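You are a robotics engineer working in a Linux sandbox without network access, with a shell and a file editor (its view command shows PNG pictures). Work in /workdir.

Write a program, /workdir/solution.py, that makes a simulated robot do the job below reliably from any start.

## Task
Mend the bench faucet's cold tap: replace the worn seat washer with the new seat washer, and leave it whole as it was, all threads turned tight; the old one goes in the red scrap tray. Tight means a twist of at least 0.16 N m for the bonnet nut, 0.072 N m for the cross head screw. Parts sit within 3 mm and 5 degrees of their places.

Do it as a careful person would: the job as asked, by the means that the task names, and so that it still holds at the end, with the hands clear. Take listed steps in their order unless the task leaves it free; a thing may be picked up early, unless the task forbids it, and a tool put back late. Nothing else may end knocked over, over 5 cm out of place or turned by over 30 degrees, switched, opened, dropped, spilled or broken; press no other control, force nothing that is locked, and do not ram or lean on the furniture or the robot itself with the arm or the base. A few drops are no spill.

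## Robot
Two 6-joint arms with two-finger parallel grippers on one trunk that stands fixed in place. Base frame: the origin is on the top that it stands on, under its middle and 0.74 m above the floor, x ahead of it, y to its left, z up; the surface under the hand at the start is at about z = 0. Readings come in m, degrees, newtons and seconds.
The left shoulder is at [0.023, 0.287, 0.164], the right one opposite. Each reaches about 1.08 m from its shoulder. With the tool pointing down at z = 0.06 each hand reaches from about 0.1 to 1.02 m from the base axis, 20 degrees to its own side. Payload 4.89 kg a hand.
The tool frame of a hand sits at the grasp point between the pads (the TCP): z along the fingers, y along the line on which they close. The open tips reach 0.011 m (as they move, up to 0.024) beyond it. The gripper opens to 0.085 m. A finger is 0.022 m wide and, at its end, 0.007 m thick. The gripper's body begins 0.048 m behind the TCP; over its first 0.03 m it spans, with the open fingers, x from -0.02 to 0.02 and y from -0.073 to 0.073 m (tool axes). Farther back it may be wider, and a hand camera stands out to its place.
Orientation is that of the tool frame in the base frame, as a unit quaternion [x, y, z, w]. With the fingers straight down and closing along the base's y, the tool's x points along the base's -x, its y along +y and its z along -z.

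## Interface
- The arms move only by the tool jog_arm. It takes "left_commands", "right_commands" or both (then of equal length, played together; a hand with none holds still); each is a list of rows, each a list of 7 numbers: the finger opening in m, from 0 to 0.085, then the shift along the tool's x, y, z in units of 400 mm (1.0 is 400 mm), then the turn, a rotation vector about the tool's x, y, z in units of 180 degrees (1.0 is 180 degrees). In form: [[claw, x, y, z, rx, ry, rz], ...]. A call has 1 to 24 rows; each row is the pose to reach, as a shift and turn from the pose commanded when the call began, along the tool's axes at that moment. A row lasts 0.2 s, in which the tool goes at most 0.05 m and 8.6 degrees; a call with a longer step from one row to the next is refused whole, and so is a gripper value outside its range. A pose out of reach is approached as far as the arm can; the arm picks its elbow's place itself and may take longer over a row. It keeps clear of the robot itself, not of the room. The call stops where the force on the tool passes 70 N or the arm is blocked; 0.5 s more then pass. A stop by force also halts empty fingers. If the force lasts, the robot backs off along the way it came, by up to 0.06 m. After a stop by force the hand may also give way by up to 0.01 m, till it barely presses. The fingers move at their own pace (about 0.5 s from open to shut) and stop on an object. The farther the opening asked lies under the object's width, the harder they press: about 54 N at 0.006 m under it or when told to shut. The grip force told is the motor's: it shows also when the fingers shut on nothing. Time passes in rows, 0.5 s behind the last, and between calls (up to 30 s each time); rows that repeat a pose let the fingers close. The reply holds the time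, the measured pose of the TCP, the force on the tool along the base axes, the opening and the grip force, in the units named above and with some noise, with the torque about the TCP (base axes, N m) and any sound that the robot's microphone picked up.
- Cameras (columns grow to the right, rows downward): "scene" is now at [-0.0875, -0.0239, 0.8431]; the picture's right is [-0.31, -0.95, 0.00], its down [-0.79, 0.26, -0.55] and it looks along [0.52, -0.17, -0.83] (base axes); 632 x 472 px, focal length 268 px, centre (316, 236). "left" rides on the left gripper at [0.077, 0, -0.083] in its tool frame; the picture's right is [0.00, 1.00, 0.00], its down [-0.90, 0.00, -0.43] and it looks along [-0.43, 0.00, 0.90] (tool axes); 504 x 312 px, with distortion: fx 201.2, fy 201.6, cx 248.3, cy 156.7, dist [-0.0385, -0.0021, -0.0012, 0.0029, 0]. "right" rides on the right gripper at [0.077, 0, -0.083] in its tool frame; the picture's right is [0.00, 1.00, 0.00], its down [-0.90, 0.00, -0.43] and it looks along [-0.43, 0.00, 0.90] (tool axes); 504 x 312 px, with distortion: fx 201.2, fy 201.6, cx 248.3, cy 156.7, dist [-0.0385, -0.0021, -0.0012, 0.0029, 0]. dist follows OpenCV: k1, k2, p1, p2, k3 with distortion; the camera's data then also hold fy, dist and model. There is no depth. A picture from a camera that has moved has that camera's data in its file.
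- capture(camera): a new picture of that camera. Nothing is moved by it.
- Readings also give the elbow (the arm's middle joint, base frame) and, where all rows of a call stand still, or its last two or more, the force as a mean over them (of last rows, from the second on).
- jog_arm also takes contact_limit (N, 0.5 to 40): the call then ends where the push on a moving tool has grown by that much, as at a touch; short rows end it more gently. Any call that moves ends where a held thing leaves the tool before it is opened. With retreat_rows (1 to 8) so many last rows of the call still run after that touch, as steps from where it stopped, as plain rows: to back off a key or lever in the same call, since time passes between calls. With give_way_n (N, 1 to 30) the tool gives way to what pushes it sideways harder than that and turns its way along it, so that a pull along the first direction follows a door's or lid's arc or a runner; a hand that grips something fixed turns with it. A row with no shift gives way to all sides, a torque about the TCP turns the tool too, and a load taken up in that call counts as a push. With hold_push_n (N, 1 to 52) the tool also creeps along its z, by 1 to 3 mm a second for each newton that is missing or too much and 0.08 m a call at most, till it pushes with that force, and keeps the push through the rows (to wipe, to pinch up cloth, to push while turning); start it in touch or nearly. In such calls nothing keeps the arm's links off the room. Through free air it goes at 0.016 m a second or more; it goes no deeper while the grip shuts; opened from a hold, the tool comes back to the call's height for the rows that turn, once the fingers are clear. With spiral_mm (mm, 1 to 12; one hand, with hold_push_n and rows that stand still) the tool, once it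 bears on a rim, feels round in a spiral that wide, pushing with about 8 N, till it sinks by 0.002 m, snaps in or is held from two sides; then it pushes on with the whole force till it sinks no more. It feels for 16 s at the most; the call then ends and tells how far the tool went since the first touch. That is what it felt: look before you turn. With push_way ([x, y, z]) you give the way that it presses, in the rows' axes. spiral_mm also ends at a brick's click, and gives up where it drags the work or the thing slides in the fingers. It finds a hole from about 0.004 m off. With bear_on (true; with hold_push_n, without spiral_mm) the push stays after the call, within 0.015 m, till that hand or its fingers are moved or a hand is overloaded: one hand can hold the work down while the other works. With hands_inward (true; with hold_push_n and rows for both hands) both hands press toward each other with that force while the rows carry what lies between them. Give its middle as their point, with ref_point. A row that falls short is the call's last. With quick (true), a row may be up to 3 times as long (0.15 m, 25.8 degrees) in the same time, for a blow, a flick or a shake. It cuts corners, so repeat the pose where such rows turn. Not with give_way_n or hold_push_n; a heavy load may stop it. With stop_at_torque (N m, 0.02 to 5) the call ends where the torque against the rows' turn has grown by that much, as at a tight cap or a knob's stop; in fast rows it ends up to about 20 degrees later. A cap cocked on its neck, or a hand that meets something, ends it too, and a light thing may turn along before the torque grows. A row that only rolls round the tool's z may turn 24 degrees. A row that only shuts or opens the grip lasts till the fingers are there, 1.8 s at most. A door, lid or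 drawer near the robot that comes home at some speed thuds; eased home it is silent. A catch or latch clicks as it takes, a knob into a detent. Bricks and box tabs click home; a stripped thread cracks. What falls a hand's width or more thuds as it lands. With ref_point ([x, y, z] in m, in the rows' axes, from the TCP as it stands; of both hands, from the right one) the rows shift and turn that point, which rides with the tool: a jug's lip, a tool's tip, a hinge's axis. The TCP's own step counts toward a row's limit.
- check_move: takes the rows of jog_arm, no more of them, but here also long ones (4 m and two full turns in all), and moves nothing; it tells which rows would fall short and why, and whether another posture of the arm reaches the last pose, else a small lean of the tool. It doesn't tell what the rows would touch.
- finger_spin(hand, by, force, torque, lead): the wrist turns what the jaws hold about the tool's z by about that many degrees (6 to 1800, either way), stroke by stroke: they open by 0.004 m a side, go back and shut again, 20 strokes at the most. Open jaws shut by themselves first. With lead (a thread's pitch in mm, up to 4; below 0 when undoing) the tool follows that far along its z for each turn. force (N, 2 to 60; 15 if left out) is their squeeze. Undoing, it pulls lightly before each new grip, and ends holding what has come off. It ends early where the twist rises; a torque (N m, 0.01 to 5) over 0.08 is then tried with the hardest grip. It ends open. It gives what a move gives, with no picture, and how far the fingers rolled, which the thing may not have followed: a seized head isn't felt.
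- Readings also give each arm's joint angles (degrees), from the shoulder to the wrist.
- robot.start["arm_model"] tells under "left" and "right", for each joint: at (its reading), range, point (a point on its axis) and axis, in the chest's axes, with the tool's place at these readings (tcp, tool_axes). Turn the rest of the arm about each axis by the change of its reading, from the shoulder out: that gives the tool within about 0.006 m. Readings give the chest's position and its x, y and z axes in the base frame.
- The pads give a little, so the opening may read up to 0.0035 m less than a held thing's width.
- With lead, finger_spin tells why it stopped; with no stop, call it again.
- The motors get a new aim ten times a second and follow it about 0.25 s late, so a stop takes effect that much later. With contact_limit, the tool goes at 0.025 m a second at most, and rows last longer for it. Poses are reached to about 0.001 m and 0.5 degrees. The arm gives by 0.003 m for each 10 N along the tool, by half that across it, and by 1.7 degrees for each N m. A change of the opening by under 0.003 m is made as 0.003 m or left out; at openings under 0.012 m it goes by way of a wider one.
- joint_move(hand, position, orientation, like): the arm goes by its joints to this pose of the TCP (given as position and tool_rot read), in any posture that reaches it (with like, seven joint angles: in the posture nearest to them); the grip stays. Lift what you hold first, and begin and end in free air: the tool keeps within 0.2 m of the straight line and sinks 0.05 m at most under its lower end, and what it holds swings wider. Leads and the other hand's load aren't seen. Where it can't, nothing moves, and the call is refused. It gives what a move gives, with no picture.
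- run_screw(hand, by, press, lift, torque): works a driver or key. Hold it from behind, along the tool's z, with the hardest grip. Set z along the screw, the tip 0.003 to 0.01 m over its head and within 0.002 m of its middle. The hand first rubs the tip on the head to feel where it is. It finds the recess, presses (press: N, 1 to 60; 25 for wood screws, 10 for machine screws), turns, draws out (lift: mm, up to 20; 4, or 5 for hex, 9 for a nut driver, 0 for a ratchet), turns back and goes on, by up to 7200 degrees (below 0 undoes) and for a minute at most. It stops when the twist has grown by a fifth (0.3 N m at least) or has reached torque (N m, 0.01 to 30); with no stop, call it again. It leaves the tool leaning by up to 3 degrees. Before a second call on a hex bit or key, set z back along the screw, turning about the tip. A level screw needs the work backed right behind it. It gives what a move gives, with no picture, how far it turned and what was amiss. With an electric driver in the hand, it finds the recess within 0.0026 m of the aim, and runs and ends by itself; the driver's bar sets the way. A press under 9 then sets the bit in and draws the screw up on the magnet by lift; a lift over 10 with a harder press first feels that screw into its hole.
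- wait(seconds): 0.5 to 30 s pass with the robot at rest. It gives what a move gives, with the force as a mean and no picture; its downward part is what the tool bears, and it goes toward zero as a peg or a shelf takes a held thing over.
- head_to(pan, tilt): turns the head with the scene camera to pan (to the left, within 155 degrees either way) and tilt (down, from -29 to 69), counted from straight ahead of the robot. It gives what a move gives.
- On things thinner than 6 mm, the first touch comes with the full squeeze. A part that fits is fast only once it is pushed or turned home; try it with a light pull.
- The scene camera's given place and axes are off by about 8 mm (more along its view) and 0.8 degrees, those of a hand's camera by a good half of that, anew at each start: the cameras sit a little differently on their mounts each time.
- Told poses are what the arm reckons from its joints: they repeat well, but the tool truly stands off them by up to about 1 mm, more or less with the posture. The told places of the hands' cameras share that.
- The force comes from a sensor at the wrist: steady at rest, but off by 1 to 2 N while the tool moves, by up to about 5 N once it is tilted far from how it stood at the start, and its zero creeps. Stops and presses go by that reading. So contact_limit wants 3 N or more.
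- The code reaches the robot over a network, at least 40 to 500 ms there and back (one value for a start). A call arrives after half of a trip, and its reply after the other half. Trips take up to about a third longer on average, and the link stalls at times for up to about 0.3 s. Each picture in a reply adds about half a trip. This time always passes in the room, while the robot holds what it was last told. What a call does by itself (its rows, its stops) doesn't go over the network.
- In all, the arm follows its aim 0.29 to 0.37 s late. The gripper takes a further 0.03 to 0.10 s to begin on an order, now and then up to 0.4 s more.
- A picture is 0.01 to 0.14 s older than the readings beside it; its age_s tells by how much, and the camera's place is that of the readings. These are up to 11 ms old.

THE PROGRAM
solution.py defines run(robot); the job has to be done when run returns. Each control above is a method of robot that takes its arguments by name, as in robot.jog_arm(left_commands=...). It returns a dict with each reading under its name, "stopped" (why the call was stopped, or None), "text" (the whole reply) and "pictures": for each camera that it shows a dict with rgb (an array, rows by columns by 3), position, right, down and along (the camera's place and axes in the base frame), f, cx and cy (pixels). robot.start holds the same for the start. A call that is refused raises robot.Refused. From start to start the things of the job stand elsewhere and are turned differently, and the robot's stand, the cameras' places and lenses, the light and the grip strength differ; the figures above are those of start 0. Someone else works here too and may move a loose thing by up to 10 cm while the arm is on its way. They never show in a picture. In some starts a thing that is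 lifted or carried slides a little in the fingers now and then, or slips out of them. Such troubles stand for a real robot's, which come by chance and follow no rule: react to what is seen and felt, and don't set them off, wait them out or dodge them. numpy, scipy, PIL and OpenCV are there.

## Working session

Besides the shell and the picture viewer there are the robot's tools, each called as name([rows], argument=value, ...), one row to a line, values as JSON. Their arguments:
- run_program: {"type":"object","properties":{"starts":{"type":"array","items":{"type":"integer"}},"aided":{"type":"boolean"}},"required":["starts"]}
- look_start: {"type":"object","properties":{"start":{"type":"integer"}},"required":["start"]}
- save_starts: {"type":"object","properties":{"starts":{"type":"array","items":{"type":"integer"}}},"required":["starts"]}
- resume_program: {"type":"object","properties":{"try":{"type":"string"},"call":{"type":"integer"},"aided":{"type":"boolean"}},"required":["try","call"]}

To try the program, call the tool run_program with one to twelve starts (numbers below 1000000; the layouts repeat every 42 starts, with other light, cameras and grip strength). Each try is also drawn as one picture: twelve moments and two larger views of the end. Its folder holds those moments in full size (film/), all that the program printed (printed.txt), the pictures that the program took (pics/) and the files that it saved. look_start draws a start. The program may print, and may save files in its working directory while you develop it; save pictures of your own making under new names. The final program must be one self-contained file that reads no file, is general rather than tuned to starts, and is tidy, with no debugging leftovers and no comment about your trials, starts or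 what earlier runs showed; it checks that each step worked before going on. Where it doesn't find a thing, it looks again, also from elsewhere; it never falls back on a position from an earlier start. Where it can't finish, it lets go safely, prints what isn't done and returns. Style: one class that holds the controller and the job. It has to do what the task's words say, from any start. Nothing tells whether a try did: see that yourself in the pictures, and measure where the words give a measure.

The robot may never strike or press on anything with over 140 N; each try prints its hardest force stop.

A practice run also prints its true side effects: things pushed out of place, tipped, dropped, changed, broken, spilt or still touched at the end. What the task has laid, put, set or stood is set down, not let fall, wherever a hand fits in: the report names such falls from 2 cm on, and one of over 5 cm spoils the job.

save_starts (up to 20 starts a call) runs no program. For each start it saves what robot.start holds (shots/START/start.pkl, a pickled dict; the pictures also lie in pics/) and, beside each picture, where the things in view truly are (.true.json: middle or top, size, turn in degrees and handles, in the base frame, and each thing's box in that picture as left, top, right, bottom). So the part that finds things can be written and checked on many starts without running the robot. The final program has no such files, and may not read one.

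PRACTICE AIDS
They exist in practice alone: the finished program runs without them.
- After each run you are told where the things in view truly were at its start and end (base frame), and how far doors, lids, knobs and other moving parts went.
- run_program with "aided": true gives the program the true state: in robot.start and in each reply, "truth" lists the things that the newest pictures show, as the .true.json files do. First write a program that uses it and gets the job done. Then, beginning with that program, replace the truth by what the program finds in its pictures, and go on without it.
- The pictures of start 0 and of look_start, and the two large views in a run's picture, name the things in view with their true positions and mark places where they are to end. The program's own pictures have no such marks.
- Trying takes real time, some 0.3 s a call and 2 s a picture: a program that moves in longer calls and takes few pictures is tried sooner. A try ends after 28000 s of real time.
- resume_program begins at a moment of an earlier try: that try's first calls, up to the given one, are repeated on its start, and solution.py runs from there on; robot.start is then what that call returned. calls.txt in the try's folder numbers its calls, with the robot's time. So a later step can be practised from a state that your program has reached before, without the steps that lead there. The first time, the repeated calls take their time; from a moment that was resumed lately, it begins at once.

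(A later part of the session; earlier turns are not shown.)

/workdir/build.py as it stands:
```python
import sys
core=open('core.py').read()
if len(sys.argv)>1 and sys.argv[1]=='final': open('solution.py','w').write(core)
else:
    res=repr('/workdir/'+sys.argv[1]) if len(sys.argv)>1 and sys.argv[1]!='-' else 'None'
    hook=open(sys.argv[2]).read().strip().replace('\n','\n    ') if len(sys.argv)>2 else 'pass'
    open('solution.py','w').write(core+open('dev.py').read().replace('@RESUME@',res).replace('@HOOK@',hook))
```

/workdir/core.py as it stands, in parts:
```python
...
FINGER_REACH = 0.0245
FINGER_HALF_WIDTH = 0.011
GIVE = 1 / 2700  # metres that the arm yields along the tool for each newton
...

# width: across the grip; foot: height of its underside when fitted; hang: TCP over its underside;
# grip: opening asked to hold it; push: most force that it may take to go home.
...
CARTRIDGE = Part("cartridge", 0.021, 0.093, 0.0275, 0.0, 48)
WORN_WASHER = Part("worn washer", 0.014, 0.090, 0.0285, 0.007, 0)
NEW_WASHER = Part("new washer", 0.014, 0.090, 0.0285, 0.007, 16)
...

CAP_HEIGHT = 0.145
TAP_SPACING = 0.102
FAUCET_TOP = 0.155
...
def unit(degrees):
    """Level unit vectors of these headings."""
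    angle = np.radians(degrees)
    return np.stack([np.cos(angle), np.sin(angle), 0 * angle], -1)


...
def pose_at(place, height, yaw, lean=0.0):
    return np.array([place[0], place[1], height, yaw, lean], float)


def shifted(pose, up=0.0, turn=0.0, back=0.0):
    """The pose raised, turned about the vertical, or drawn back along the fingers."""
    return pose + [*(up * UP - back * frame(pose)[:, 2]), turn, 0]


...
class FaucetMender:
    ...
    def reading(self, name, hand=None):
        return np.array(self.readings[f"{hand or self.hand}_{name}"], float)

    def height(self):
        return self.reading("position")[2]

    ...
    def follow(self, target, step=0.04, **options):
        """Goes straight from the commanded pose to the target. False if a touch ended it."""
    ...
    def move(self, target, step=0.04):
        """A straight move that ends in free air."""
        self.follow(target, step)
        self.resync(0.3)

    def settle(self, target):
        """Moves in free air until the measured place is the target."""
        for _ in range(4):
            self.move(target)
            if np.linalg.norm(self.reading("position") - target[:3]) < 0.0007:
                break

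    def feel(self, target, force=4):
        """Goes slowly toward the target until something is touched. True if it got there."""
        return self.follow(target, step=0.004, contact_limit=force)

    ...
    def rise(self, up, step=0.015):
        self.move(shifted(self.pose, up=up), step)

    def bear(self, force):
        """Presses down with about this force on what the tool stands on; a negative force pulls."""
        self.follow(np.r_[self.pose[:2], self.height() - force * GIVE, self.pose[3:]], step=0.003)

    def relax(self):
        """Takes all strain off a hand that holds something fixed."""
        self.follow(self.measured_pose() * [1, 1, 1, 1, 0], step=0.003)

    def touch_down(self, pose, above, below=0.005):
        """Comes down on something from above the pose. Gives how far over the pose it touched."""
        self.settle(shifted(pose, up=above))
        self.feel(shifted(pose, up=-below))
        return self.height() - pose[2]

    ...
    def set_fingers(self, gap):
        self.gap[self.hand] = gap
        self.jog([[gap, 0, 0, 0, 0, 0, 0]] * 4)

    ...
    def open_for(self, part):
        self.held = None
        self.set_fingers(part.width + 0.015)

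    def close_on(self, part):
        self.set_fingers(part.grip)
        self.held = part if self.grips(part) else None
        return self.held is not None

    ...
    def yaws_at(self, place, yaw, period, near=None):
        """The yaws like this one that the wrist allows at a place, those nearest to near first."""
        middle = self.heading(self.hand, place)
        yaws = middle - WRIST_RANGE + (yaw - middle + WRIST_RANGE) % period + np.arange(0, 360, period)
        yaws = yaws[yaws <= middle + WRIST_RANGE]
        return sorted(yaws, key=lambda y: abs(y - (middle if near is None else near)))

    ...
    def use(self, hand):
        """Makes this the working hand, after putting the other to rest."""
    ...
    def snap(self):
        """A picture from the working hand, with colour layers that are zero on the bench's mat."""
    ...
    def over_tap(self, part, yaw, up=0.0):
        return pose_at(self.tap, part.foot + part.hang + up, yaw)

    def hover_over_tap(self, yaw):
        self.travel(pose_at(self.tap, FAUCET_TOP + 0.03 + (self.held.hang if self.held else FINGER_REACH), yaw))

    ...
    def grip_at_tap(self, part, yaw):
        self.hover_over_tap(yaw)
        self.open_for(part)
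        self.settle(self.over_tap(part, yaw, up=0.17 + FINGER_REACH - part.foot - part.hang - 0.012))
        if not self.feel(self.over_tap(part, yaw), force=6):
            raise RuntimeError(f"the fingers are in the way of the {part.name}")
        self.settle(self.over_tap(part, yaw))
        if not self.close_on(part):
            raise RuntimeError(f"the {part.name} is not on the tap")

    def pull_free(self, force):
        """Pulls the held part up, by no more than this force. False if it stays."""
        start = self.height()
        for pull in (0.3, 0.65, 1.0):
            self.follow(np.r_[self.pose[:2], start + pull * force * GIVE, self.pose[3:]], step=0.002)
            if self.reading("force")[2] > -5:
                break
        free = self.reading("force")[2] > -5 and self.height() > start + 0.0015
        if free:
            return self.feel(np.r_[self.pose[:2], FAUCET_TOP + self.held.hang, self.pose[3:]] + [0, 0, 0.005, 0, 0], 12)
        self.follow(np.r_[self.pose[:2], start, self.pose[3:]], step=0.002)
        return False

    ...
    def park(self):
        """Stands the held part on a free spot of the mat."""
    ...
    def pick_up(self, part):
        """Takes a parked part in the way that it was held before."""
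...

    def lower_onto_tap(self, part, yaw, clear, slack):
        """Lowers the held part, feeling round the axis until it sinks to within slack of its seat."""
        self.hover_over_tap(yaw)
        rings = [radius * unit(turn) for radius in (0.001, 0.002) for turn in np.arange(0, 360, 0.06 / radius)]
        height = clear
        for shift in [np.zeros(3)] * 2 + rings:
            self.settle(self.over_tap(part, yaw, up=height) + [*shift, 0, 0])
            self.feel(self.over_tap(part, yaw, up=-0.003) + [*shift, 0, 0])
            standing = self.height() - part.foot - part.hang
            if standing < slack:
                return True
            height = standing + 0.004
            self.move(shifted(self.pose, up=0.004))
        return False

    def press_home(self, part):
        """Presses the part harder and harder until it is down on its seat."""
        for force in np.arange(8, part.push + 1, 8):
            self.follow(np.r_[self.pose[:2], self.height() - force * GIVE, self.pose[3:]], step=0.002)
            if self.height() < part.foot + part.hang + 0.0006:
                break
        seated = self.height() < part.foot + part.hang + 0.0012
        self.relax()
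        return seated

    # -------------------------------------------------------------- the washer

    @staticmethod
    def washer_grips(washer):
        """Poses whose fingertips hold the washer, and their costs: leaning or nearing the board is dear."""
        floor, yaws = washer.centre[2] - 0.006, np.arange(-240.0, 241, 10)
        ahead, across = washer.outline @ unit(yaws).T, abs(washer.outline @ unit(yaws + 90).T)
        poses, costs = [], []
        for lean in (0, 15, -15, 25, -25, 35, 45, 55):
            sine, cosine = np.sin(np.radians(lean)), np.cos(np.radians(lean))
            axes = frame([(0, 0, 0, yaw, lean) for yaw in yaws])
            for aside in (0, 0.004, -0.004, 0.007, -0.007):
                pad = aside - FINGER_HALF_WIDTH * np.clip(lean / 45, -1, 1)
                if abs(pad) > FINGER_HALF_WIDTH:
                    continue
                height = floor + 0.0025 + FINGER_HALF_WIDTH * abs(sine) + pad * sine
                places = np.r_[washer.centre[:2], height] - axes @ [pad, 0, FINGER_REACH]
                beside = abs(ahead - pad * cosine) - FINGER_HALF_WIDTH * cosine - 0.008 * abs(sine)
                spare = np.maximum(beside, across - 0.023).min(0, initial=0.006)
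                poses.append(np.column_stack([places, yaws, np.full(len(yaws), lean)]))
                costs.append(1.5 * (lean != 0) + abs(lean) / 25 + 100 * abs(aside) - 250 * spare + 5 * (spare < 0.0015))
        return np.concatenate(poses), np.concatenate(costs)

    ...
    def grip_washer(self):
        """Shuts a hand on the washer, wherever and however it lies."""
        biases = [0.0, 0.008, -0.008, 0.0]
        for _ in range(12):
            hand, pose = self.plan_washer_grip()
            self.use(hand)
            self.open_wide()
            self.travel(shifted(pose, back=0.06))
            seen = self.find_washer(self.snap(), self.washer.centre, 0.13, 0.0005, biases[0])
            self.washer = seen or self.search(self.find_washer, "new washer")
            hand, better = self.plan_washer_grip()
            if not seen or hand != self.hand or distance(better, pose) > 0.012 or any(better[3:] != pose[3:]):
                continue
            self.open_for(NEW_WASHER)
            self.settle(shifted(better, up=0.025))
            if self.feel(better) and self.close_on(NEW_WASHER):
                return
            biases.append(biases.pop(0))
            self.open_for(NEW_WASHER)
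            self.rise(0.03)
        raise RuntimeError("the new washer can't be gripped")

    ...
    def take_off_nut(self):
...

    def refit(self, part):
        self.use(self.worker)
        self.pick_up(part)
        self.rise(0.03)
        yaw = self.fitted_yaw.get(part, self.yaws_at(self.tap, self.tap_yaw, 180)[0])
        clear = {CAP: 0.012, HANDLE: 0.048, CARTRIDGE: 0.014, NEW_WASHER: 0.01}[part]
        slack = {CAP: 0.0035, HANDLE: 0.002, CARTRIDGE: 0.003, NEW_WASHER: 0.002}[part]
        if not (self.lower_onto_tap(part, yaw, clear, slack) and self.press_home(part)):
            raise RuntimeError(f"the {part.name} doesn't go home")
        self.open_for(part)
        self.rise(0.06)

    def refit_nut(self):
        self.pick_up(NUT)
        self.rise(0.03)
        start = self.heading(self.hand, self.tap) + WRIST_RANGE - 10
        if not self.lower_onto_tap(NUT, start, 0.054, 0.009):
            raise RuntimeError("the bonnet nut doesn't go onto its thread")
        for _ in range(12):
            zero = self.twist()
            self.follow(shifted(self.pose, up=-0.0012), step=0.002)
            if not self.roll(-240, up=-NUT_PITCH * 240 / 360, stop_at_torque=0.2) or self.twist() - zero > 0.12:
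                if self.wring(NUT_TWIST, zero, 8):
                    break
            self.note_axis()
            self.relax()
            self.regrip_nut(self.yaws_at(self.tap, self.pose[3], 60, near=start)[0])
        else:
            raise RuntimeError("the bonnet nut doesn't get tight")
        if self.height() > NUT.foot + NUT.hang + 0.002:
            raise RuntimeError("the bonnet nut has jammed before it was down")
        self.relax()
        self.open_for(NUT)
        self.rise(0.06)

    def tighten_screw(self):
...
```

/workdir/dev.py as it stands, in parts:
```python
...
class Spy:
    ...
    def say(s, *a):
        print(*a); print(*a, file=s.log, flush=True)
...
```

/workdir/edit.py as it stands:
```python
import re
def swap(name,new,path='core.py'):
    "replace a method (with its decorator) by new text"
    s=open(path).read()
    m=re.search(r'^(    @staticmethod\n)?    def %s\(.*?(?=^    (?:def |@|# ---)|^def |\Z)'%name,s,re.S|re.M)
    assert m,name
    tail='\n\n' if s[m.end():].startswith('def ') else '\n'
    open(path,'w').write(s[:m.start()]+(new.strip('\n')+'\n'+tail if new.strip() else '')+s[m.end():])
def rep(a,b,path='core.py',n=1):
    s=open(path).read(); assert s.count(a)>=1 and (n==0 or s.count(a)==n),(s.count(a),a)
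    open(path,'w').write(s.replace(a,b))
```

```bash
cd /workdir && cut -c1-130 runs/031_start2/x_log.txt | sed -n '/^100/,/^195/p'; grep -n "true" runs/031_start2/printed.txt | head; ls runs/031_start2
```

```text
100  161.2 r   351.2   211.3  233.6   81.2  -0.3 F  -0.1  -0.7  -0.8 Tz -0.01 g 25.9 54N move<take_driver<take_off_handle  
101 capture snap<find_stand_hole<take_driver<take_off_handle
102  162.6 r   351.2   211.2  291.8   81.2  -0.3 F  -0.2  -0.6  -1.7 Tz  0.02 g 25.9 54N move<travel<screw_strokes<take_off_handle
103  166.2 r   329.3    21.6  291.0  -27.1  -0.2 F   0.3   0.2  -0.5 Tz  0.02 g 25.9 54N move<travel<screw_strokes<take_off_handle
104  169.6 r   307.5  -153.8  290.5 -127.0   0.4 F  -0.2  -0.2  -0.8 Tz  0.03 g 25.9 54N move<travel<screw_strokes<take_off_handle
105  170.7 r   318.5  -161.9  265.9 -127.5  -0.2 F  -0.3  -1.0  -0.4 Tz  0.02 g 25.9 54N move<settle<touch_down<gauge_tip<screw_st
106  171.8 r   318.7  -162.0  266.8 -127.5  -0.2 F  -0.5  -1.4  -0.3 Tz  0.02 g 25.9 54N move<settle<touch_down<gauge_tip<screw_st
107  173.8 r   319.1  -162.2  246.9 -127.5  -0.1 F  -0.2  -0.7   0.7 Tz  0.04 g 25.9 54N feel<touch_down<gauge_tip<screw_strokes<t
108  175.1 r   319.1  -162.1  265.0 -127.5  -0.2 F  -0.5  -0.2  -1.0 Tz  0.00 g 25.9 54N move<rise<gauge_tip<screw_strokes<take_of
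109  176.1 r   309.1  -153.2  256.9 -127.0   0.4 F   0.2  -0.2  -0.9 Tz  0.03 g 25.9 54N move<settle<screw_stroke<screw_strokes<ta
110  177.2 r   309.2  -153.2  256.9 -127.0   0.4 F   0.2  -0.4  -1.2 Tz  0.02 g 25.9 54N move<settle<screw_stroke<screw_strokes<ta
111  178.3 r   309.2  -153.2  256.9 -127.0   0.4 F   0.1  -0.6  -1.0 Tz  0.02 g 25.9 54N move<settle<screw_stroke<screw_strokes<ta
112  179.4 r   309.2  -153.1  256.7 -127.1  -0.3 F   0.0  -0.8  -0.9 Tz  0.02 g 25.9 54N move<settle<screw_stroke<screw_strokes<ta
113  181.0 r   308.6  -153.4  245.2 -127.1  -0.3 F  -2.0  -1.5   7.3 Tz  0.01 g 25.9 54N screw_stroke<screw_strokes<take_off_handl
114  184.5 r   308.6  -150.2  244.9  142.8  -0.1 F  -1.5  -0.8   5.5 Tz -0.01 g 25.9 54N roll<screw_stroke<screw_strokes<take_off_
115  186.0 r   308.1  -150.5  257.0  142.7   0.0 F  -0.2  -0.9  -1.4 Tz  0.00 g 25.9 54N lift_tip<screw_strokes<take_off_handle  
116  189.5 r   308.2  -153.5  256.7 -127.0   0.0 F  -0.4  -0.9  -0.7 Tz  0.00 g 25.9 54N roll<screw_strokes<take_off_handle  
117  190.5 r   308.2  -153.8  257.5 -127.5   0.0 F  -0.2  -0.3  -1.4 Tz -0.01 g 25.9 54N move<settle<screw_stroke<screw_strokes<ta
   ~held 117 short cross screwdriver [ 1.1  0.1 40.5] tilt 1 (SLID)
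118  191.6 r   308.2  -153.8  257.4 -127.5   0.0 F  -0.4  -0.3  -1.0 Tz  0.00 g 25.9 54N move<settle<screw_stroke<screw_strokes<ta
119  192.7 r   308.2  -153.7  257.4 -127.5   0.0 F   0.1  -0.2  -1.4 Tz -0.01 g 25.9 54N move<settle<screw_stroke<screw_strokes<ta
120  194.4 r   308.6  -153.3  246.8 -127.5  -0.3 F  -1.7  -2.1  10.3 Tz  0.01 g 25.9 54N screw_stroke<screw_strokes<take_off_handl
121  197.8 r   308.2  -150.0  247.2  142.7  -0.0 F  -2.7  -1.0  11.2 Tz  0.00 g 25.9 54N roll<screw_stroke<screw_strokes<take_off_
122  199.5 r   308.1  -150.1  258.8  142.8   0.3 F  -0.4  -0.4  -1.0 Tz  0.02 g 25.9 54N lift_tip<screw_strokes<take_off_handle  
123  203.0 r   307.9  -153.2  258.7 -127.0  -0.2 F   0.5  -0.8  -1.5 Tz  0.03 g 25.9 54N roll<screw_strokes<take_off_handle  
124  204.1 r   318.9  -161.3  266.3 -127.0  -0.2 F   0.2  -0.2  -1.5 Tz  0.00 g 25.9 54N move<settle<touch_down<gauge_tip<screw_st
125  206.0 r   319.4  -161.5  248.8 -127.0  -0.2 F  -0.2  -1.1   0.6 Tz  0.01 g 25.9 54N feel<touch_down<gauge_tip<screw_strokes<t
126  207.3 r   319.1  -161.6  266.6 -127.0  -0.2 F  -0.2  -0.7  -0.8 Tz  0.01 g 25.9 54N move<rise<gauge_tip<screw_strokes<take_of
127  208.3 r   308.2  -153.2  258.9 -127.5   0.3 F  -0.1  -0.5  -1.3 Tz  0.02 g 25.9 54N move<settle<screw_stroke<screw_strokes<ta
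128  210.0 r   308.6  -153.0  247.3 -127.5  -0.2 F  -2.2  -3.0   8.5 Tz  0.01 g 25.9 54N screw_stroke<screw_strokes<take_off_handl
129  213.5 r   308.0  -150.5  248.0  142.6  -0.1 F  -2.1  -1.8   8.2 Tz  0.01 g 25.9 53N roll<screw_stroke<screw_strokes<take_off_
130  215.2 r   308.0  -150.0  259.6  142.6   0.1 F   0.4  -0.5  -0.9 Tz  0.01 g 25.9 54N lift_tip<screw_strokes<take_off_handle  
131  218.7 r   308.2  -153.4  260.2 -127.2   0.1 F  -0.2  -0.1  -0.6 Tz  0.01 g 25.9 54N roll<screw_strokes<take_off_handle  
132  219.7 r   308.3  -153.4  260.2 -127.2   0.1 F  -0.5  -0.4  -1.1 Tz  0.02 g 25.9 54N move<settle<screw_stroke<screw_strokes<ta
133  221.4 r   308.3  -153.3  247.9 -127.2  -0.2 F  -1.7  -1.5   4.7 Tz  0.03 g 25.9 54N screw_stroke<screw_strokes<take_off_handl
134  224.9 r   308.4  -150.3  248.6  142.4  -0.1 F  -1.5  -2.6   5.8 Tz -0.01 g 25.9 54N roll<screw_stroke<screw_strokes<take_off_
135  226.3 r   308.2  -150.4  260.9  142.5  -0.2 F   0.2  -0.9  -1.4 Tz  0.00 g 25.9 54N lift_tip<screw_strokes<take_off_handle  
136  229.8 r   308.1  -153.3  260.2 -127.3   0.3 F   0.1  -0.9  -1.3 Tz  0.01 g 25.9 54N roll<screw_strokes<take_off_handle  
137  230.9 r   308.1  -153.3  260.2 -127.3   0.3 F   0.1  -0.7  -1.5 Tz  0.01 g 25.9 53N move<settle<screw_stroke<screw_strokes<ta
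138  232.6 r   308.5  -153.4  249.6 -127.3   0.0 F  -1.9  -1.2   7.7 Tz  0.01 g 25.9 54N screw_stroke<screw_strokes<take_off_handl
139  236.1 r   308.4  -150.6  249.0  142.4  -0.2 F  -0.4  -0.9   6.0 Tz  0.01 g 25.9 54N roll<screw_stroke<screw_strokes<take_off_
140  237.5 r   308.2  -150.8  261.4  142.6   0.2 F  -0.3  -0.7  -1.3 Tz  0.02 g 25.9 54N lift_tip<screw_strokes<take_off_handle  
141  241.0 r   308.6  -153.6  260.5 -127.4  -0.0 F  -0.5   0.1  -0.7 Tz  0.00 g 25.9 54N roll<screw_strokes<take_off_handle  
142  242.1 r   308.6  -153.6  260.5 -127.3  -0.0 F  -0.5   0.1  -0.4 Tz  0.00 g 25.9 54N move<settle<screw_stroke<screw_strokes<ta
143  243.8 r   308.8  -153.7  249.1 -127.3  -0.1 F  -1.7  -1.0   6.2 Tz  0.04 g 25.9 54N screw_stroke<screw_strokes<take_off_handl
144  247.3 r   308.2  -150.3  249.6  142.6  -0.0 F  -2.6  -1.0   6.3 Tz  0.01 g 25.9 54N roll<screw_stroke<screw_strokes<take_off_
145  248.8 r   308.3  -150.3  262.1  142.6   0.3 F  -0.5  -0.3  -1.6 Tz  0.00 g 25.9 54N lift_tip<screw_strokes<take_off_handle  
146  252.2 r   309.0  -153.1  262.0 -127.2  -0.1 F  -0.3  -0.3  -0.8 Tz  0.00 g 25.9 54N roll<screw_strokes<take_off_handle  
147  253.3 r   309.0  -153.1  261.9 -127.1   0.1 F  -0.1  -0.3  -0.8 Tz  0.00 g 25.9 54N move<settle<screw_stroke<screw_strokes<ta
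148  254.4 r   309.0  -153.1  261.7 -127.6   0.1 F   0.4  -0.6  -1.1 Tz  0.01 g 25.9 54N move<settle<screw_stroke<screw_strokes<ta
149  256.1 r   309.0  -153.4  249.6 -127.6  -0.1 F  -1.4  -1.4   5.8 Tz  0.04 g 25.9 54N screw_stroke<screw_strokes<take_off_handl
150  259.5 r   307.9  -150.5  250.1  142.4   0.1 F  -1.1  -0.7   5.6 Tz -0.01 g 25.9 54N roll<screw_stroke<screw_strokes<take_off_
151  261.0 r   308.3  -150.4  262.3  142.4   0.1 F   0.0  -0.8  -1.4 Tz  0.02 g 25.9 54N lift_tip<screw_strokes<take_off_handle  
152  264.5 r   308.6  -153.5  262.3 -127.1  -0.1 F  -0.7  -0.6  -0.2 Tz  0.01 g 25.9 54N roll<screw_strokes<take_off_handle  
153  265.6 r   308.6  -153.5  262.3 -127.1  -0.1 F  -0.4  -0.7  -0.2 Tz  0.02 g 25.9 54N move<settle<screw_stroke<screw_strokes<ta
154  267.2 r   308.6  -153.5  250.2 -127.1  -0.1 F  -1.4  -1.2   5.5 Tz  0.02 g 25.9 54N screw_stroke<screw_strokes<take_off_handl
155  270.7 r   308.0  -151.1  250.6  142.6  -0.1 F  -1.2  -0.3   5.4 Tz  0.01 g 25.9 53N roll<screw_stroke<screw_strokes<take_off_
156  272.2 r   308.1  -150.9  262.3  142.6  -0.0 F  -0.2  -1.1  -1.7 Tz  0.02 g 25.9 54N lift_tip<screw_strokes<take_off_handle  
157  275.7 r   309.3  -153.4  262.3 -127.2  -0.1 F  -0.8  -0.4  -1.2 Tz  0.02 g 25.9 54N roll<screw_strokes<take_off_handle  
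158  276.8 r   309.3  -153.4  262.2 -127.2  -0.1 F  -0.3  -0.3  -1.3 Tz  0.01 g 25.9 53N move<settle<screw_stroke<screw_strokes<ta
159  278.4 r   309.0  -153.4  252.0 -127.2  -0.2 F  -2.0  -1.1  10.0 Tz -0.01 g 25.9 54N screw_stroke<screw_strokes<take_off_handl
160  281.9 r   308.2  -150.7  250.9  142.6  -0.1 F  -1.1  -0.2   5.5 Tz  0.00 g 25.9 54N roll<screw_stroke<screw_strokes<take_off_
161  283.4 r   308.2  -150.7  263.1  142.4   0.1 F   0.3  -0.6  -1.3 Tz  0.01 g 25.9 54N lift_tip<screw_strokes<take_off_handle  
162  286.9 r   308.0  -153.8  262.8 -127.2  -0.1 F   0.0  -0.7  -1.0 Tz  0.00 g 25.9 54N roll<screw_strokes<take_off_handle  
163  287.9 r   308.0  -153.8  262.7 -127.4  -0.1 F   0.3  -0.6  -0.7 Tz -0.01 g 25.9 54N move<settle<screw_stroke<screw_strokes<ta
164  289.0 r   308.1  -153.6  263.2 -127.6  -0.1 F  -0.2  -0.3  -1.0 Tz -0.01 g 25.9 54N move<settle<screw_stroke<screw_strokes<ta
165  290.7 r   308.4  -152.8  251.0 -127.6  -0.1 F  -0.8  -1.1   5.4 Tz  0.02 g 25.9 54N screw_stroke<screw_strokes<take_off_handl
166  294.2 r   308.2  -150.2  250.9  142.6  -0.0 F  -0.8  -0.8   6.0 Tz  0.01 g 25.9 54N roll<screw_stroke<screw_strokes<take_off_
167  295.6 r   308.3  -150.1  263.0  142.6   0.1 F   0.1  -0.1  -1.6 Tz  0.03 g 25.9 54N lift_tip<take_off_handle  
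168  296.7 r   308.2  -150.3  292.0  142.6   0.1 F   0.0  -0.7  -1.7 Tz -0.01 g 25.9 53N move<travel<return_driver<take_off_handle
169  299.6 r   349.4   212.0  292.5   81.2  -0.3 F   0.1  -0.7  -1.3 Tz  0.02 g 25.9 54N move<travel<return_driver<take_off_handle
170  300.9 r   350.8   211.0  238.8   81.3  -0.2 F  -1.1  -0.7  -0.2 Tz  0.02 g 25.9 54N move<travel<return_driver<take_off_handle
171 capture snap<find_stand_hole<return_driver<take_off_handle
172  302.3 r   349.9   212.4  182.0   81.3  -0.2 F  -0.1  -0.6  -1.1 Tz  0.01 g 25.9 54N move<settle<touch_down<return_driver<take
173  306.1 r   349.6   211.3  129.1   81.3  -0.2 F  -0.2  -0.4   0.6 Tz  0.04 g 25.9 53N feel<touch_down<return_driver<take_off_ha
   ~held 173 short cross screwdriver [ 1.3 -0.6 43.1] tilt 0 (SLID)
174  307.8 r   349.6   211.3  129.1   81.3  -0.2 F  -0.3  -0.6   0.0 Tz  0.02 g 41.4  0N set_fingers<open_for<return_driver<take_o
175  309.7 r   350.1   211.9  199.7   81.3  -0.2 F  -0.3  -0.2  -1.3 Tz  0.02 g 41.4  0N move<rise<return_driver<take_off_handle  
176  310.8 r   349.9   211.9  209.2   81.3  -0.2 F  -0.4  -0.7  -0.3 Tz  0.02 g 41.4  0N move<travel<hover_over_tap<grip_at_tap<ta
177  313.6 r   309.4  -151.3  210.3   89.8   0.2 F   0.0  -0.3  -0.1 Tz  0.01 g 41.4  0N move<travel<hover_over_tap<grip_at_tap<ta
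178  315.3 r   309.5  -151.1  210.4   89.8   0.2 F  -0.2  -0.5   0.0 Tz  0.02 g 55.5  0N set_fingers<open_for<grip_at_tap<take_off
179  316.4 r   309.5  -151.9  183.9   89.8   0.2 F  -0.6  -0.4  -0.5 Tz  0.03 g 55.5  0N move<settle<grip_at_tap<take_off_handle  
180  317.5 r   309.9  -151.0  184.0   90.3   0.2 F  -0.7  -0.5  -0.1 Tz  0.02 g 55.5  0N move<settle<grip_at_tap<take_off_handle  
181  318.5 r   309.6  -150.9  182.9   90.3   0.2 F  -0.1  -0.6  -0.3 Tz  0.03 g 55.5  0N move<settle<grip_at_tap<take_off_handle  
182  319.6 r   309.4  -151.9  183.0   90.3   0.2 F  -0.2  -0.6  -0.3 Tz  0.03 g 55.5  0N move<settle<grip_at_tap<take_off_handle  
183  323.1 r   309.8  -152.0  131.7   90.3   0.2 F   0.2  -0.2   0.3 Tz  0.02 g 55.5  0N feel<grip_at_tap<take_off_handle  
184  324.2 r   309.8  -152.0  131.8   90.3   0.2 F   0.1  -0.2   0.6 Tz  0.01 g 55.5  0N move<settle<grip_at_tap<take_off_handle  
185  325.2 r   309.8  -152.0  131.8   90.3   0.2 F   0.1  -0.3   0.3 Tz  0.02 g 55.5  0N move<settle<grip_at_tap<take_off_handle  
186  326.3 r   309.7  -151.7  130.5   89.8  -0.3 F  -0.1  -0.4   0.5 Tz  0.02 g 55.5  0N move<settle<grip_at_tap<take_off_handle  
187  328.0 r   309.7  -151.7  130.6   89.8  -0.3 F  -0.5  -0.4   0.5 Tz  0.03 g 39.6 53N set_fingers<close_on<grip_at_tap<take_off
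188  329.3 r   309.5  -151.7  132.5   89.8  -0.3 F  -0.1  -0.8  -0.7 Tz  0.03 g 39.6 54N pull_free<take_off_handle  
   ~held 188 fluted cold handle [ 0.4 -0.5 14.5] tilt 0 
189  333.5 r   309.4  -151.7  199.3   89.8  -0.3 F  -0.3  -0.9  -1.7 Tz  0.02 g 39.6 53N feel<pull_free<take_off_handle  
190  335.1 r   309.3  -151.7  224.2   89.8  -0.3 F  -0.3  -0.3  -1.4 Tz  0.01 g 39.6 54N move<travel<set_down<park<take_off_handle
191  336.9 r   380.3  -300.3  223.5   89.8   0.0 F  -0.8  -0.2  -1.1 Tz  0.04 g 39.6 53N move<travel<set_down<park<take_off_handle
192  338.6 r   379.7  -300.0   64.1   89.8   0.0 F  -0.1  -0.9  -0.6 Tz  0.05 g 39.6 54N move<travel<set_down<park<take_off_handle
193  340.9 r   379.8  -300.2   38.8   89.8  -0.1 F  -0.2  -0.1   0.6 Tz  0.02 g 39.6 54N feel<set_down<park<take_off_handle  STOP
194  342.6 r   379.8  -300.2   38.8   89.8  -0.1 F  -0.2  -0.1  -0.1 Tz  0.02 g 55.5  0N set_fingers<open_for<set_down<park<take_o
195  344.3 r   379.7  -300.2   88.4   89.8  -0.1 F  -0.5  -0.5  -0.9 Tz  0.01 g 55.5  0N move<set_down<park<take_off_handle  
1:== call 23 t 30 done: survey the bench worker right tap-true [-1.4  0.1]
3:== call 71 t 113 done: find the cold tap's axis worker right tap-true [-0.2  0.3]
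calls.txt
film
film.png
pics
printed.txt
solution.py
x_ck195.pkl
x_ck23.pkl
x_ck53.pkl
x_ck71.pkl
x_ck86.pkl
x_log.txt
```

```bash
cd /workdir && python - <<'E'
from edit import *
swap('pull_free','''
    def pull_free(self, force):
        """Draws the held part up off the tap, with no more than this force. False if it stays."""
        start = self.height()
        self.follow(np.r_[self.pose[:2], start + force * GIVE, self.pose[3:]], step=0.001)
        if self.height() < start + 0.6 * force * GIVE or self.reading("force")[2] < -0.6 * force:
            self.relax()
            return False
        return self.feel(np.r_[self.pose[:2], FAUCET_TOP + self.held.hang, self.pose[3:]], 12)
''')
rep("pad = aside - FINGER_HALF_WIDTH * np.clip(lean / 45, -1, 1)","pad = aside - np.sign(lean) * min(FINGER_HALF_WIDTH, 0.005 + 0.00012 * abs(lean))")
rep("height = floor + 0.0025 + FINGER","height = floor + 0.0015 + FINGER")
rep('''            if self.feel(better) and self.close_on(NEW_WASHER):
''','''            self.feel(better)
            if self.height() < better[2] + 0.003 and self.close_on(NEW_WASHER):
''')
E
cat > hook1.py <<'E'
def probe(label, gap, z, dx=0, dy=0):
    yaw = job.yaws_at(job.tap, job.tap_yaw, 180)[0]
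    job.hover_over_tap(yaw); job.set_fingers(gap)
    s = job.touch_down(pose_at(job.tap + dx * unit(yaw) + dy * unit(yaw + 90), z + FINGER_REACH, yaw), 0.015, 0.02)
    spy.say("PROBE", label, "gap", gap, "tip z %.1f" % ((z + s) * 1000), "reading gap", job.reading("finger_gap"))
    job.rise(0.03)
def held_probe(label, part, dys):
    yaw = job.yaws_at(job.tap, job.tap_yaw, 180)[0]
    for dy in dys:
        s = job.touch_down(job.over_tap(part, yaw) + [*(dy * unit(yaw + 90)), 0, 0], 0.014, 0.003)
        spy.say("HELD", label, "dy", dy, "standing %.1f" % (s * 1000)); job.move(job.over_tap(part, yaw, 0.014) + [*(dy * unit(yaw + 90)), 0, 0])
probe("stem top", 0.0, 0.135)
probe("nut top", 0.018, 0.122)
job.take_off_nut()
yaw = job.yaws_at(job.tap, job.tap_yaw, 180)[0]
probe("stem top", 0.0, 0.135)
job.grip_at_tap(CARTRIDGE, yaw); spy.say("cartridge gap", job.reading("finger_gap")); spy.say("pull", job.pull_free(28))
held_probe("cartridge", CARTRIDGE, (0.005, 0.003, 0.002, 0.0015, 0.001, 0))
job.park()
probe("washer top", 0.0, 0.101)
probe("rim", 0.029, 0.094); probe("rim", 0.02, 0.094); probe("rim", 0.016, 0.094)
job.grip_at_tap(WORN_WASHER, yaw); spy.say("pull", job.pull_free(15))
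held_probe("washer", WORN_WASHER, (0.005, 0.003, 0.002, 0.0015, 0.001, 0))
job.snap()
job.park()
probe("empty", 0.0, 0.094)
job.snap()
return
E
python build.py runs/031_start2/x_ck195.pkl hook1.py
```

```text
(no output)
```

resume_program(try="031_start2", call=195, aided=true)

```text
start 2: the program ran to its end; ended at 616 s after 162 calls; force stops 0; side effects: none; picture: runs/032_start2/film.png
truly, at the start (base frame, m): bench faucet middle [0.28, -0.101, 0.077], turned -89.0 degrees; fluted cold handle middle [0.31, -0.152, 0.116], turned -89.0 degrees; blue button cap middle [0.31, -0.152, 0.144], turned -89.0 degrees; scrap top [0.329, -0.403, 0.004], turned -112.0 degrees; faucet leaflet middle [0.621, -0.181, 0.133], turned -88.0 degrees; short cross screwdriver middle [0.352, 0.21, 0.086], turned -99.0 degrees; red shop towel middle [0.323, -0.674, 0.018], its own corners [[0.279, -0.665, 0.001], [0.243, -0.732, 0.015], [0.362, -0.822, 0.003], [0.341, -0.547, 0.001]], 33% lying open; red scrap tray middle [0.329, -0.403, 0.011], turned -112.0 degrees
truly, at the end (base frame, m): bench faucet middle [0.28, -0.102, 0.077], turned -89.0 degrees; new seat washer middle [0.169, -0.191, 0.006], turned -124.0 degrees; fluted cold handle middle [0.38, -0.3, 0.024], turned -89.0 degrees; blue button cap middle [0.45, -0.201, 0.007], turned -89.0 degrees; cold stem cartridge middle [0.45, -0.28, 0.021], turned -89.0 degrees; bonnet nut middle [0.13, -0.129, 0.013], turned 30.0 degrees; worn seat washer middle [0.44, 0.0, 0.006], turned -86.0 degrees; scrap top [0.329, -0.403, 0.004], turned -112.0 degrees; red scrap tray middle [0.329, -0.403, 0.011], turned -112.0 degrees; faucet leaflet middle [0.621, -0.181, 0.133], turned -88.0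 degrees; short cross screwdriver middle [0.353, 0.21, 0.086], turned -98.0 degrees; faucet parts board middle [0.294, 0.239, 0.03], turned -99.0 degrees
PROBE stem top gap 0.0 tip z 133.5 reading gap 0.0
PROBE nut top gap 0.018 tip z 112.1 reading gap 0.0181
PROBE stem top gap 0.0 tip z 133.4 reading gap 0.0
cartridge gap 0.0204
pull True
HELD cartridge dy 0.005 standing 7.5
HELD cartridge dy 0.003 standing 7.7
HELD cartridge dy 0.002 standing 5.5
HELD cartridge dy 0.0015 standing 3.1
HELD cartridge dy 0.001 standing 6.7
HELD cartridge dy 0 standing 1.2
PROBE washer top gap 0.0 tip z 100.3 reading gap 0.0
PROBE rim gap 0.029 tip z 80.3 reading gap 0.0289
PROBE rim gap 0.02 tip z 92.3 reading gap 0.02
PROBE rim gap 0.016 tip z 92.7 reading gap 0.0159
pull True
HELD washer dy 0.005 standing 2.4
HELD washer dy 0.003 standing 2.1
HELD washer dy 0.002 standing 1.0
HELD washer dy 0.0015 standing 1.0
HELD washer dy 0.001 standing -0.8
HELD washer dy 0 standing -0.9
PROBE empty gap 0.0 tip z 92.4 reading gap 0.0
```

```bash
cd /workdir && python - <<'E'
from edit import *
import re
s=open('core.py').read()
a=s.index('# width: across the grip;'); b=s.index('CAP_HEIGHT = ')
s=s[:a]+'''# width: across the grip; grip: opening asked to hold it; foot: height of its underside when fitted;
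# hang: TCP over its underside.
Part = namedtuple("Part", "name width grip foot hang")
CAP = Part("blue cap", 0.022, 0.015, 0.137, 0.029)
HANDLE = Part("handle", 0.040, 0.0, 0.092, 0.039)
NUT = Part("bonnet nut", 0.028, 0.0, 0.086, 0.0325)
CARTRIDGE = Part("cartridge", 0.021, 0.0, 0.093, 0.0275)
WORN_WASHER = Part("worn washer", 0.014, 0.007, 0.090, 0.0278)
NEW_WASHER = Part("new washer", 0.014, 0.007, 0.090, 0.0278)
DRIVER = Part("screwdriver", 0.027, 0.0, 0.017, 0.107)

# Counted from a part's fitted height, clear: where it is free of the tap; slack: where it is surely in.
# sink: how far under its rim it is once in; shove: force to get it in, with the grip; push: force to get
# it home, with the fingertips; top: height that these meet, opened by spread.
Fit = namedtuple("Fit", "clear slack sink shove push top spread")
FITS = {
    NEW_WASHER: Fit(0.012, 0.0010, 0.0018, 14, 25, 0.1005, 0.0),
    CARTRIDGE: Fit(0.017, 0.0028, 0.0045, 0, 47, 0.1335, 0.0),
    NUT: Fit(0.057, 0.0160, None, 0, 0, 0.1120, 0.018),
    HANDLE: Fit(0.051, 0.0120, None, 0, 20, 0.1395, 0.018),
    CAP: Fit(0.014, 0.0010, 0.0015, 25, 47, 0.1495, 0.0),
}

'''+s[b:]
open('core.py','w').write(s)
swap('lower_onto_tap','''
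    def lower_onto_tap(self, part, yaw):
        """Lowers the held part, feeling round the axis for the way in.

        A part that stops too high may only have slid in the fingers; setting it on its rim tells which it is.
        """
        fit, seat = FITS[part], self.over_tap(part, yaw)
        self.hover_over_tap(yaw)
        rings = [radius * unit(yaw + turn) for radius in (0.001, 0.002) for turn in np.arange(0, 360, 0.06 / radius)]
        slack = fit.slack
        for trial, shift in enumerate([np.zeros(3)] * 2 + rings):
            if trial % 6 == 1 and fit.sink:
                slack = self.touch_down(seat + [*(0.005 * unit(yaw + 90)), 0, 0], fit.clear) - fit.sink
                self.move(shifted(self.pose, up=0.006))
            self.touch_down(seat + [*shift, 0, 0], fit.clear)
            if fit.shove:
                self.bear(fit.shove)
                self.bear(2)
            if self.height() - seat[2] < slack:
                return
            self.move(shifted(self.pose, up=0.006))
        raise RuntimeError(f"the {part.name} doesn't go into its place")
''')
swap('press_home','''
    def press_home(self, part):
        """Lets go and presses on the part's top with the fingertips. True if it is down as far as it belongs."""
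        fit = FITS[part]
        top = pose_at(self.tap, fit.top + FINGER_REACH, self.pose[3])
        self.open_for(part)
        self.move(shifted(top, up=0.014), step=0.015)
        self.set_fingers(fit.spread)
        standing = self.touch_down(top, 0.014)
        if fit.push and standing < 0.006:
            self.follow(shifted(self.pose, up=-fit.push * GIVE - max(0, standing)), step=0.002)
            self.bear(3)
            standing = self.height() - top[2]
        self.rise(0.012)
        print("   standing", part.name, round(standing * 1000, 1))
        return abs(standing) < 0.0016
''')
swap('refit','''
    def refit(self, part):
        self.use(self.worker)
        self.pick_up(part)
        self.rise(0.03)
        yaw = self.fitted_yaw.get(part, self.yaws_at(self.tap, self.tap_yaw, 180)[0])
        for _ in range(3):
            self.lower_onto_tap(part, yaw)
            if self.press_home(part):
                return
            self.grip_at_tap(part, yaw)
            self.pull_free(28)
        raise RuntimeError(f"the {part.name} doesn't go home")
''')
rep('''        if not self.lower_onto_tap(NUT, start, 0.054, 0.009):
            raise RuntimeError("the bonnet nut doesn't go onto its thread")
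''','''        self.lower_onto_tap(NUT, start)
''')
rep('''        if self.height() > NUT.foot + NUT.hang + 0.002:
            raise RuntimeError("the bonnet nut has jammed before it was down")
        self.relax()
        self.open_for(NUT)
        self.rise(0.06)
''','''        self.relax()
        if not self.press_home(NUT):
            raise RuntimeError("the bonnet nut has jammed before it was down")
''')
rep("self.settle(self.over_tap(part, yaw, up=0.17 + FINGER_REACH - part.foot - part.hang - 0.012))",
    "self.settle(pose_at(self.tap, FAUCET_TOP + 0.003 + FINGER_REACH, yaw))")
E
python build.py runs/031_start2/x_ck195.pkl
```

```text
(no output)
```

resume_program(try="031_start2", call=195, aided=true)

```text
start 2: the program ran to its end; ended at 938 s after 326 calls; force stops 0; side effects: none; picture: runs/033_start2/film.png
truly, at the start (base frame, m): bench faucet middle [0.28, -0.101, 0.077], turned -89.0 degrees; fluted cold handle middle [0.31, -0.152, 0.116], turned -89.0 degrees; blue button cap middle [0.31, -0.152, 0.144], turned -89.0 degrees; scrap top [0.329, -0.403, 0.004], turned -112.0 degrees; faucet leaflet middle [0.621, -0.181, 0.133], turned -88.0 degrees; short cross screwdriver middle [0.352, 0.21, 0.086], turned -99.0 degrees; red shop towel middle [0.323, -0.674, 0.018], its own corners [[0.279, -0.665, 0.001], [0.243, -0.732, 0.015], [0.362, -0.822, 0.003], [0.341, -0.547, 0.001]], 33% lying open; red scrap tray middle [0.329, -0.403, 0.011], turned -112.0 degrees
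truly, at the end (base frame, m): bench faucet middle [0.28, -0.102, 0.077], turned -89.0 degrees; fluted cold handle middle [0.31, -0.152, 0.116], turned -84.0 degrees; blue button cap middle [0.31, -0.152, 0.144], turned -89.0 degrees; worn seat washer middle [0.328, -0.403, 0.01], turned 154.0 degrees; scrap top [0.329, -0.403, 0.004], turned -112.0 degrees; red scrap tray middle [0.329, -0.403, 0.011], turned -112.0 degrees; faucet leaflet middle [0.621, -0.181, 0.133], turned -88.0 degrees
== call 238 t 436 done: take off the bonnet nut worker right tap-true [nan nan]
== call 253 t 467 done: pull the cartridge 
== call 272 t 502 done: put the worn washer in the scrap tray 
   standing new washer -0.6
== call 303 t 554 done: fit the new washer 
   standing cartridge -0.1
== call 333 t 601 done: fit the cartridge 
   standing bonnet nut 0.1
== call 391 t 700 done: fit and tighten the bonnet nut worker right tap-true [-140.6  127.9]
   standing handle 0.5
== call 412 t 736 done: fit the handle 
== call 495 t 894 done: tighten the screw tip [  0.7  -0.1 109.1]
   standing blue cap -0.2
== call 519 t 934 done: fit the cap 
== call 521 t 938 done: clear the hand 
The cold tap has its new washer and is whole again.
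```

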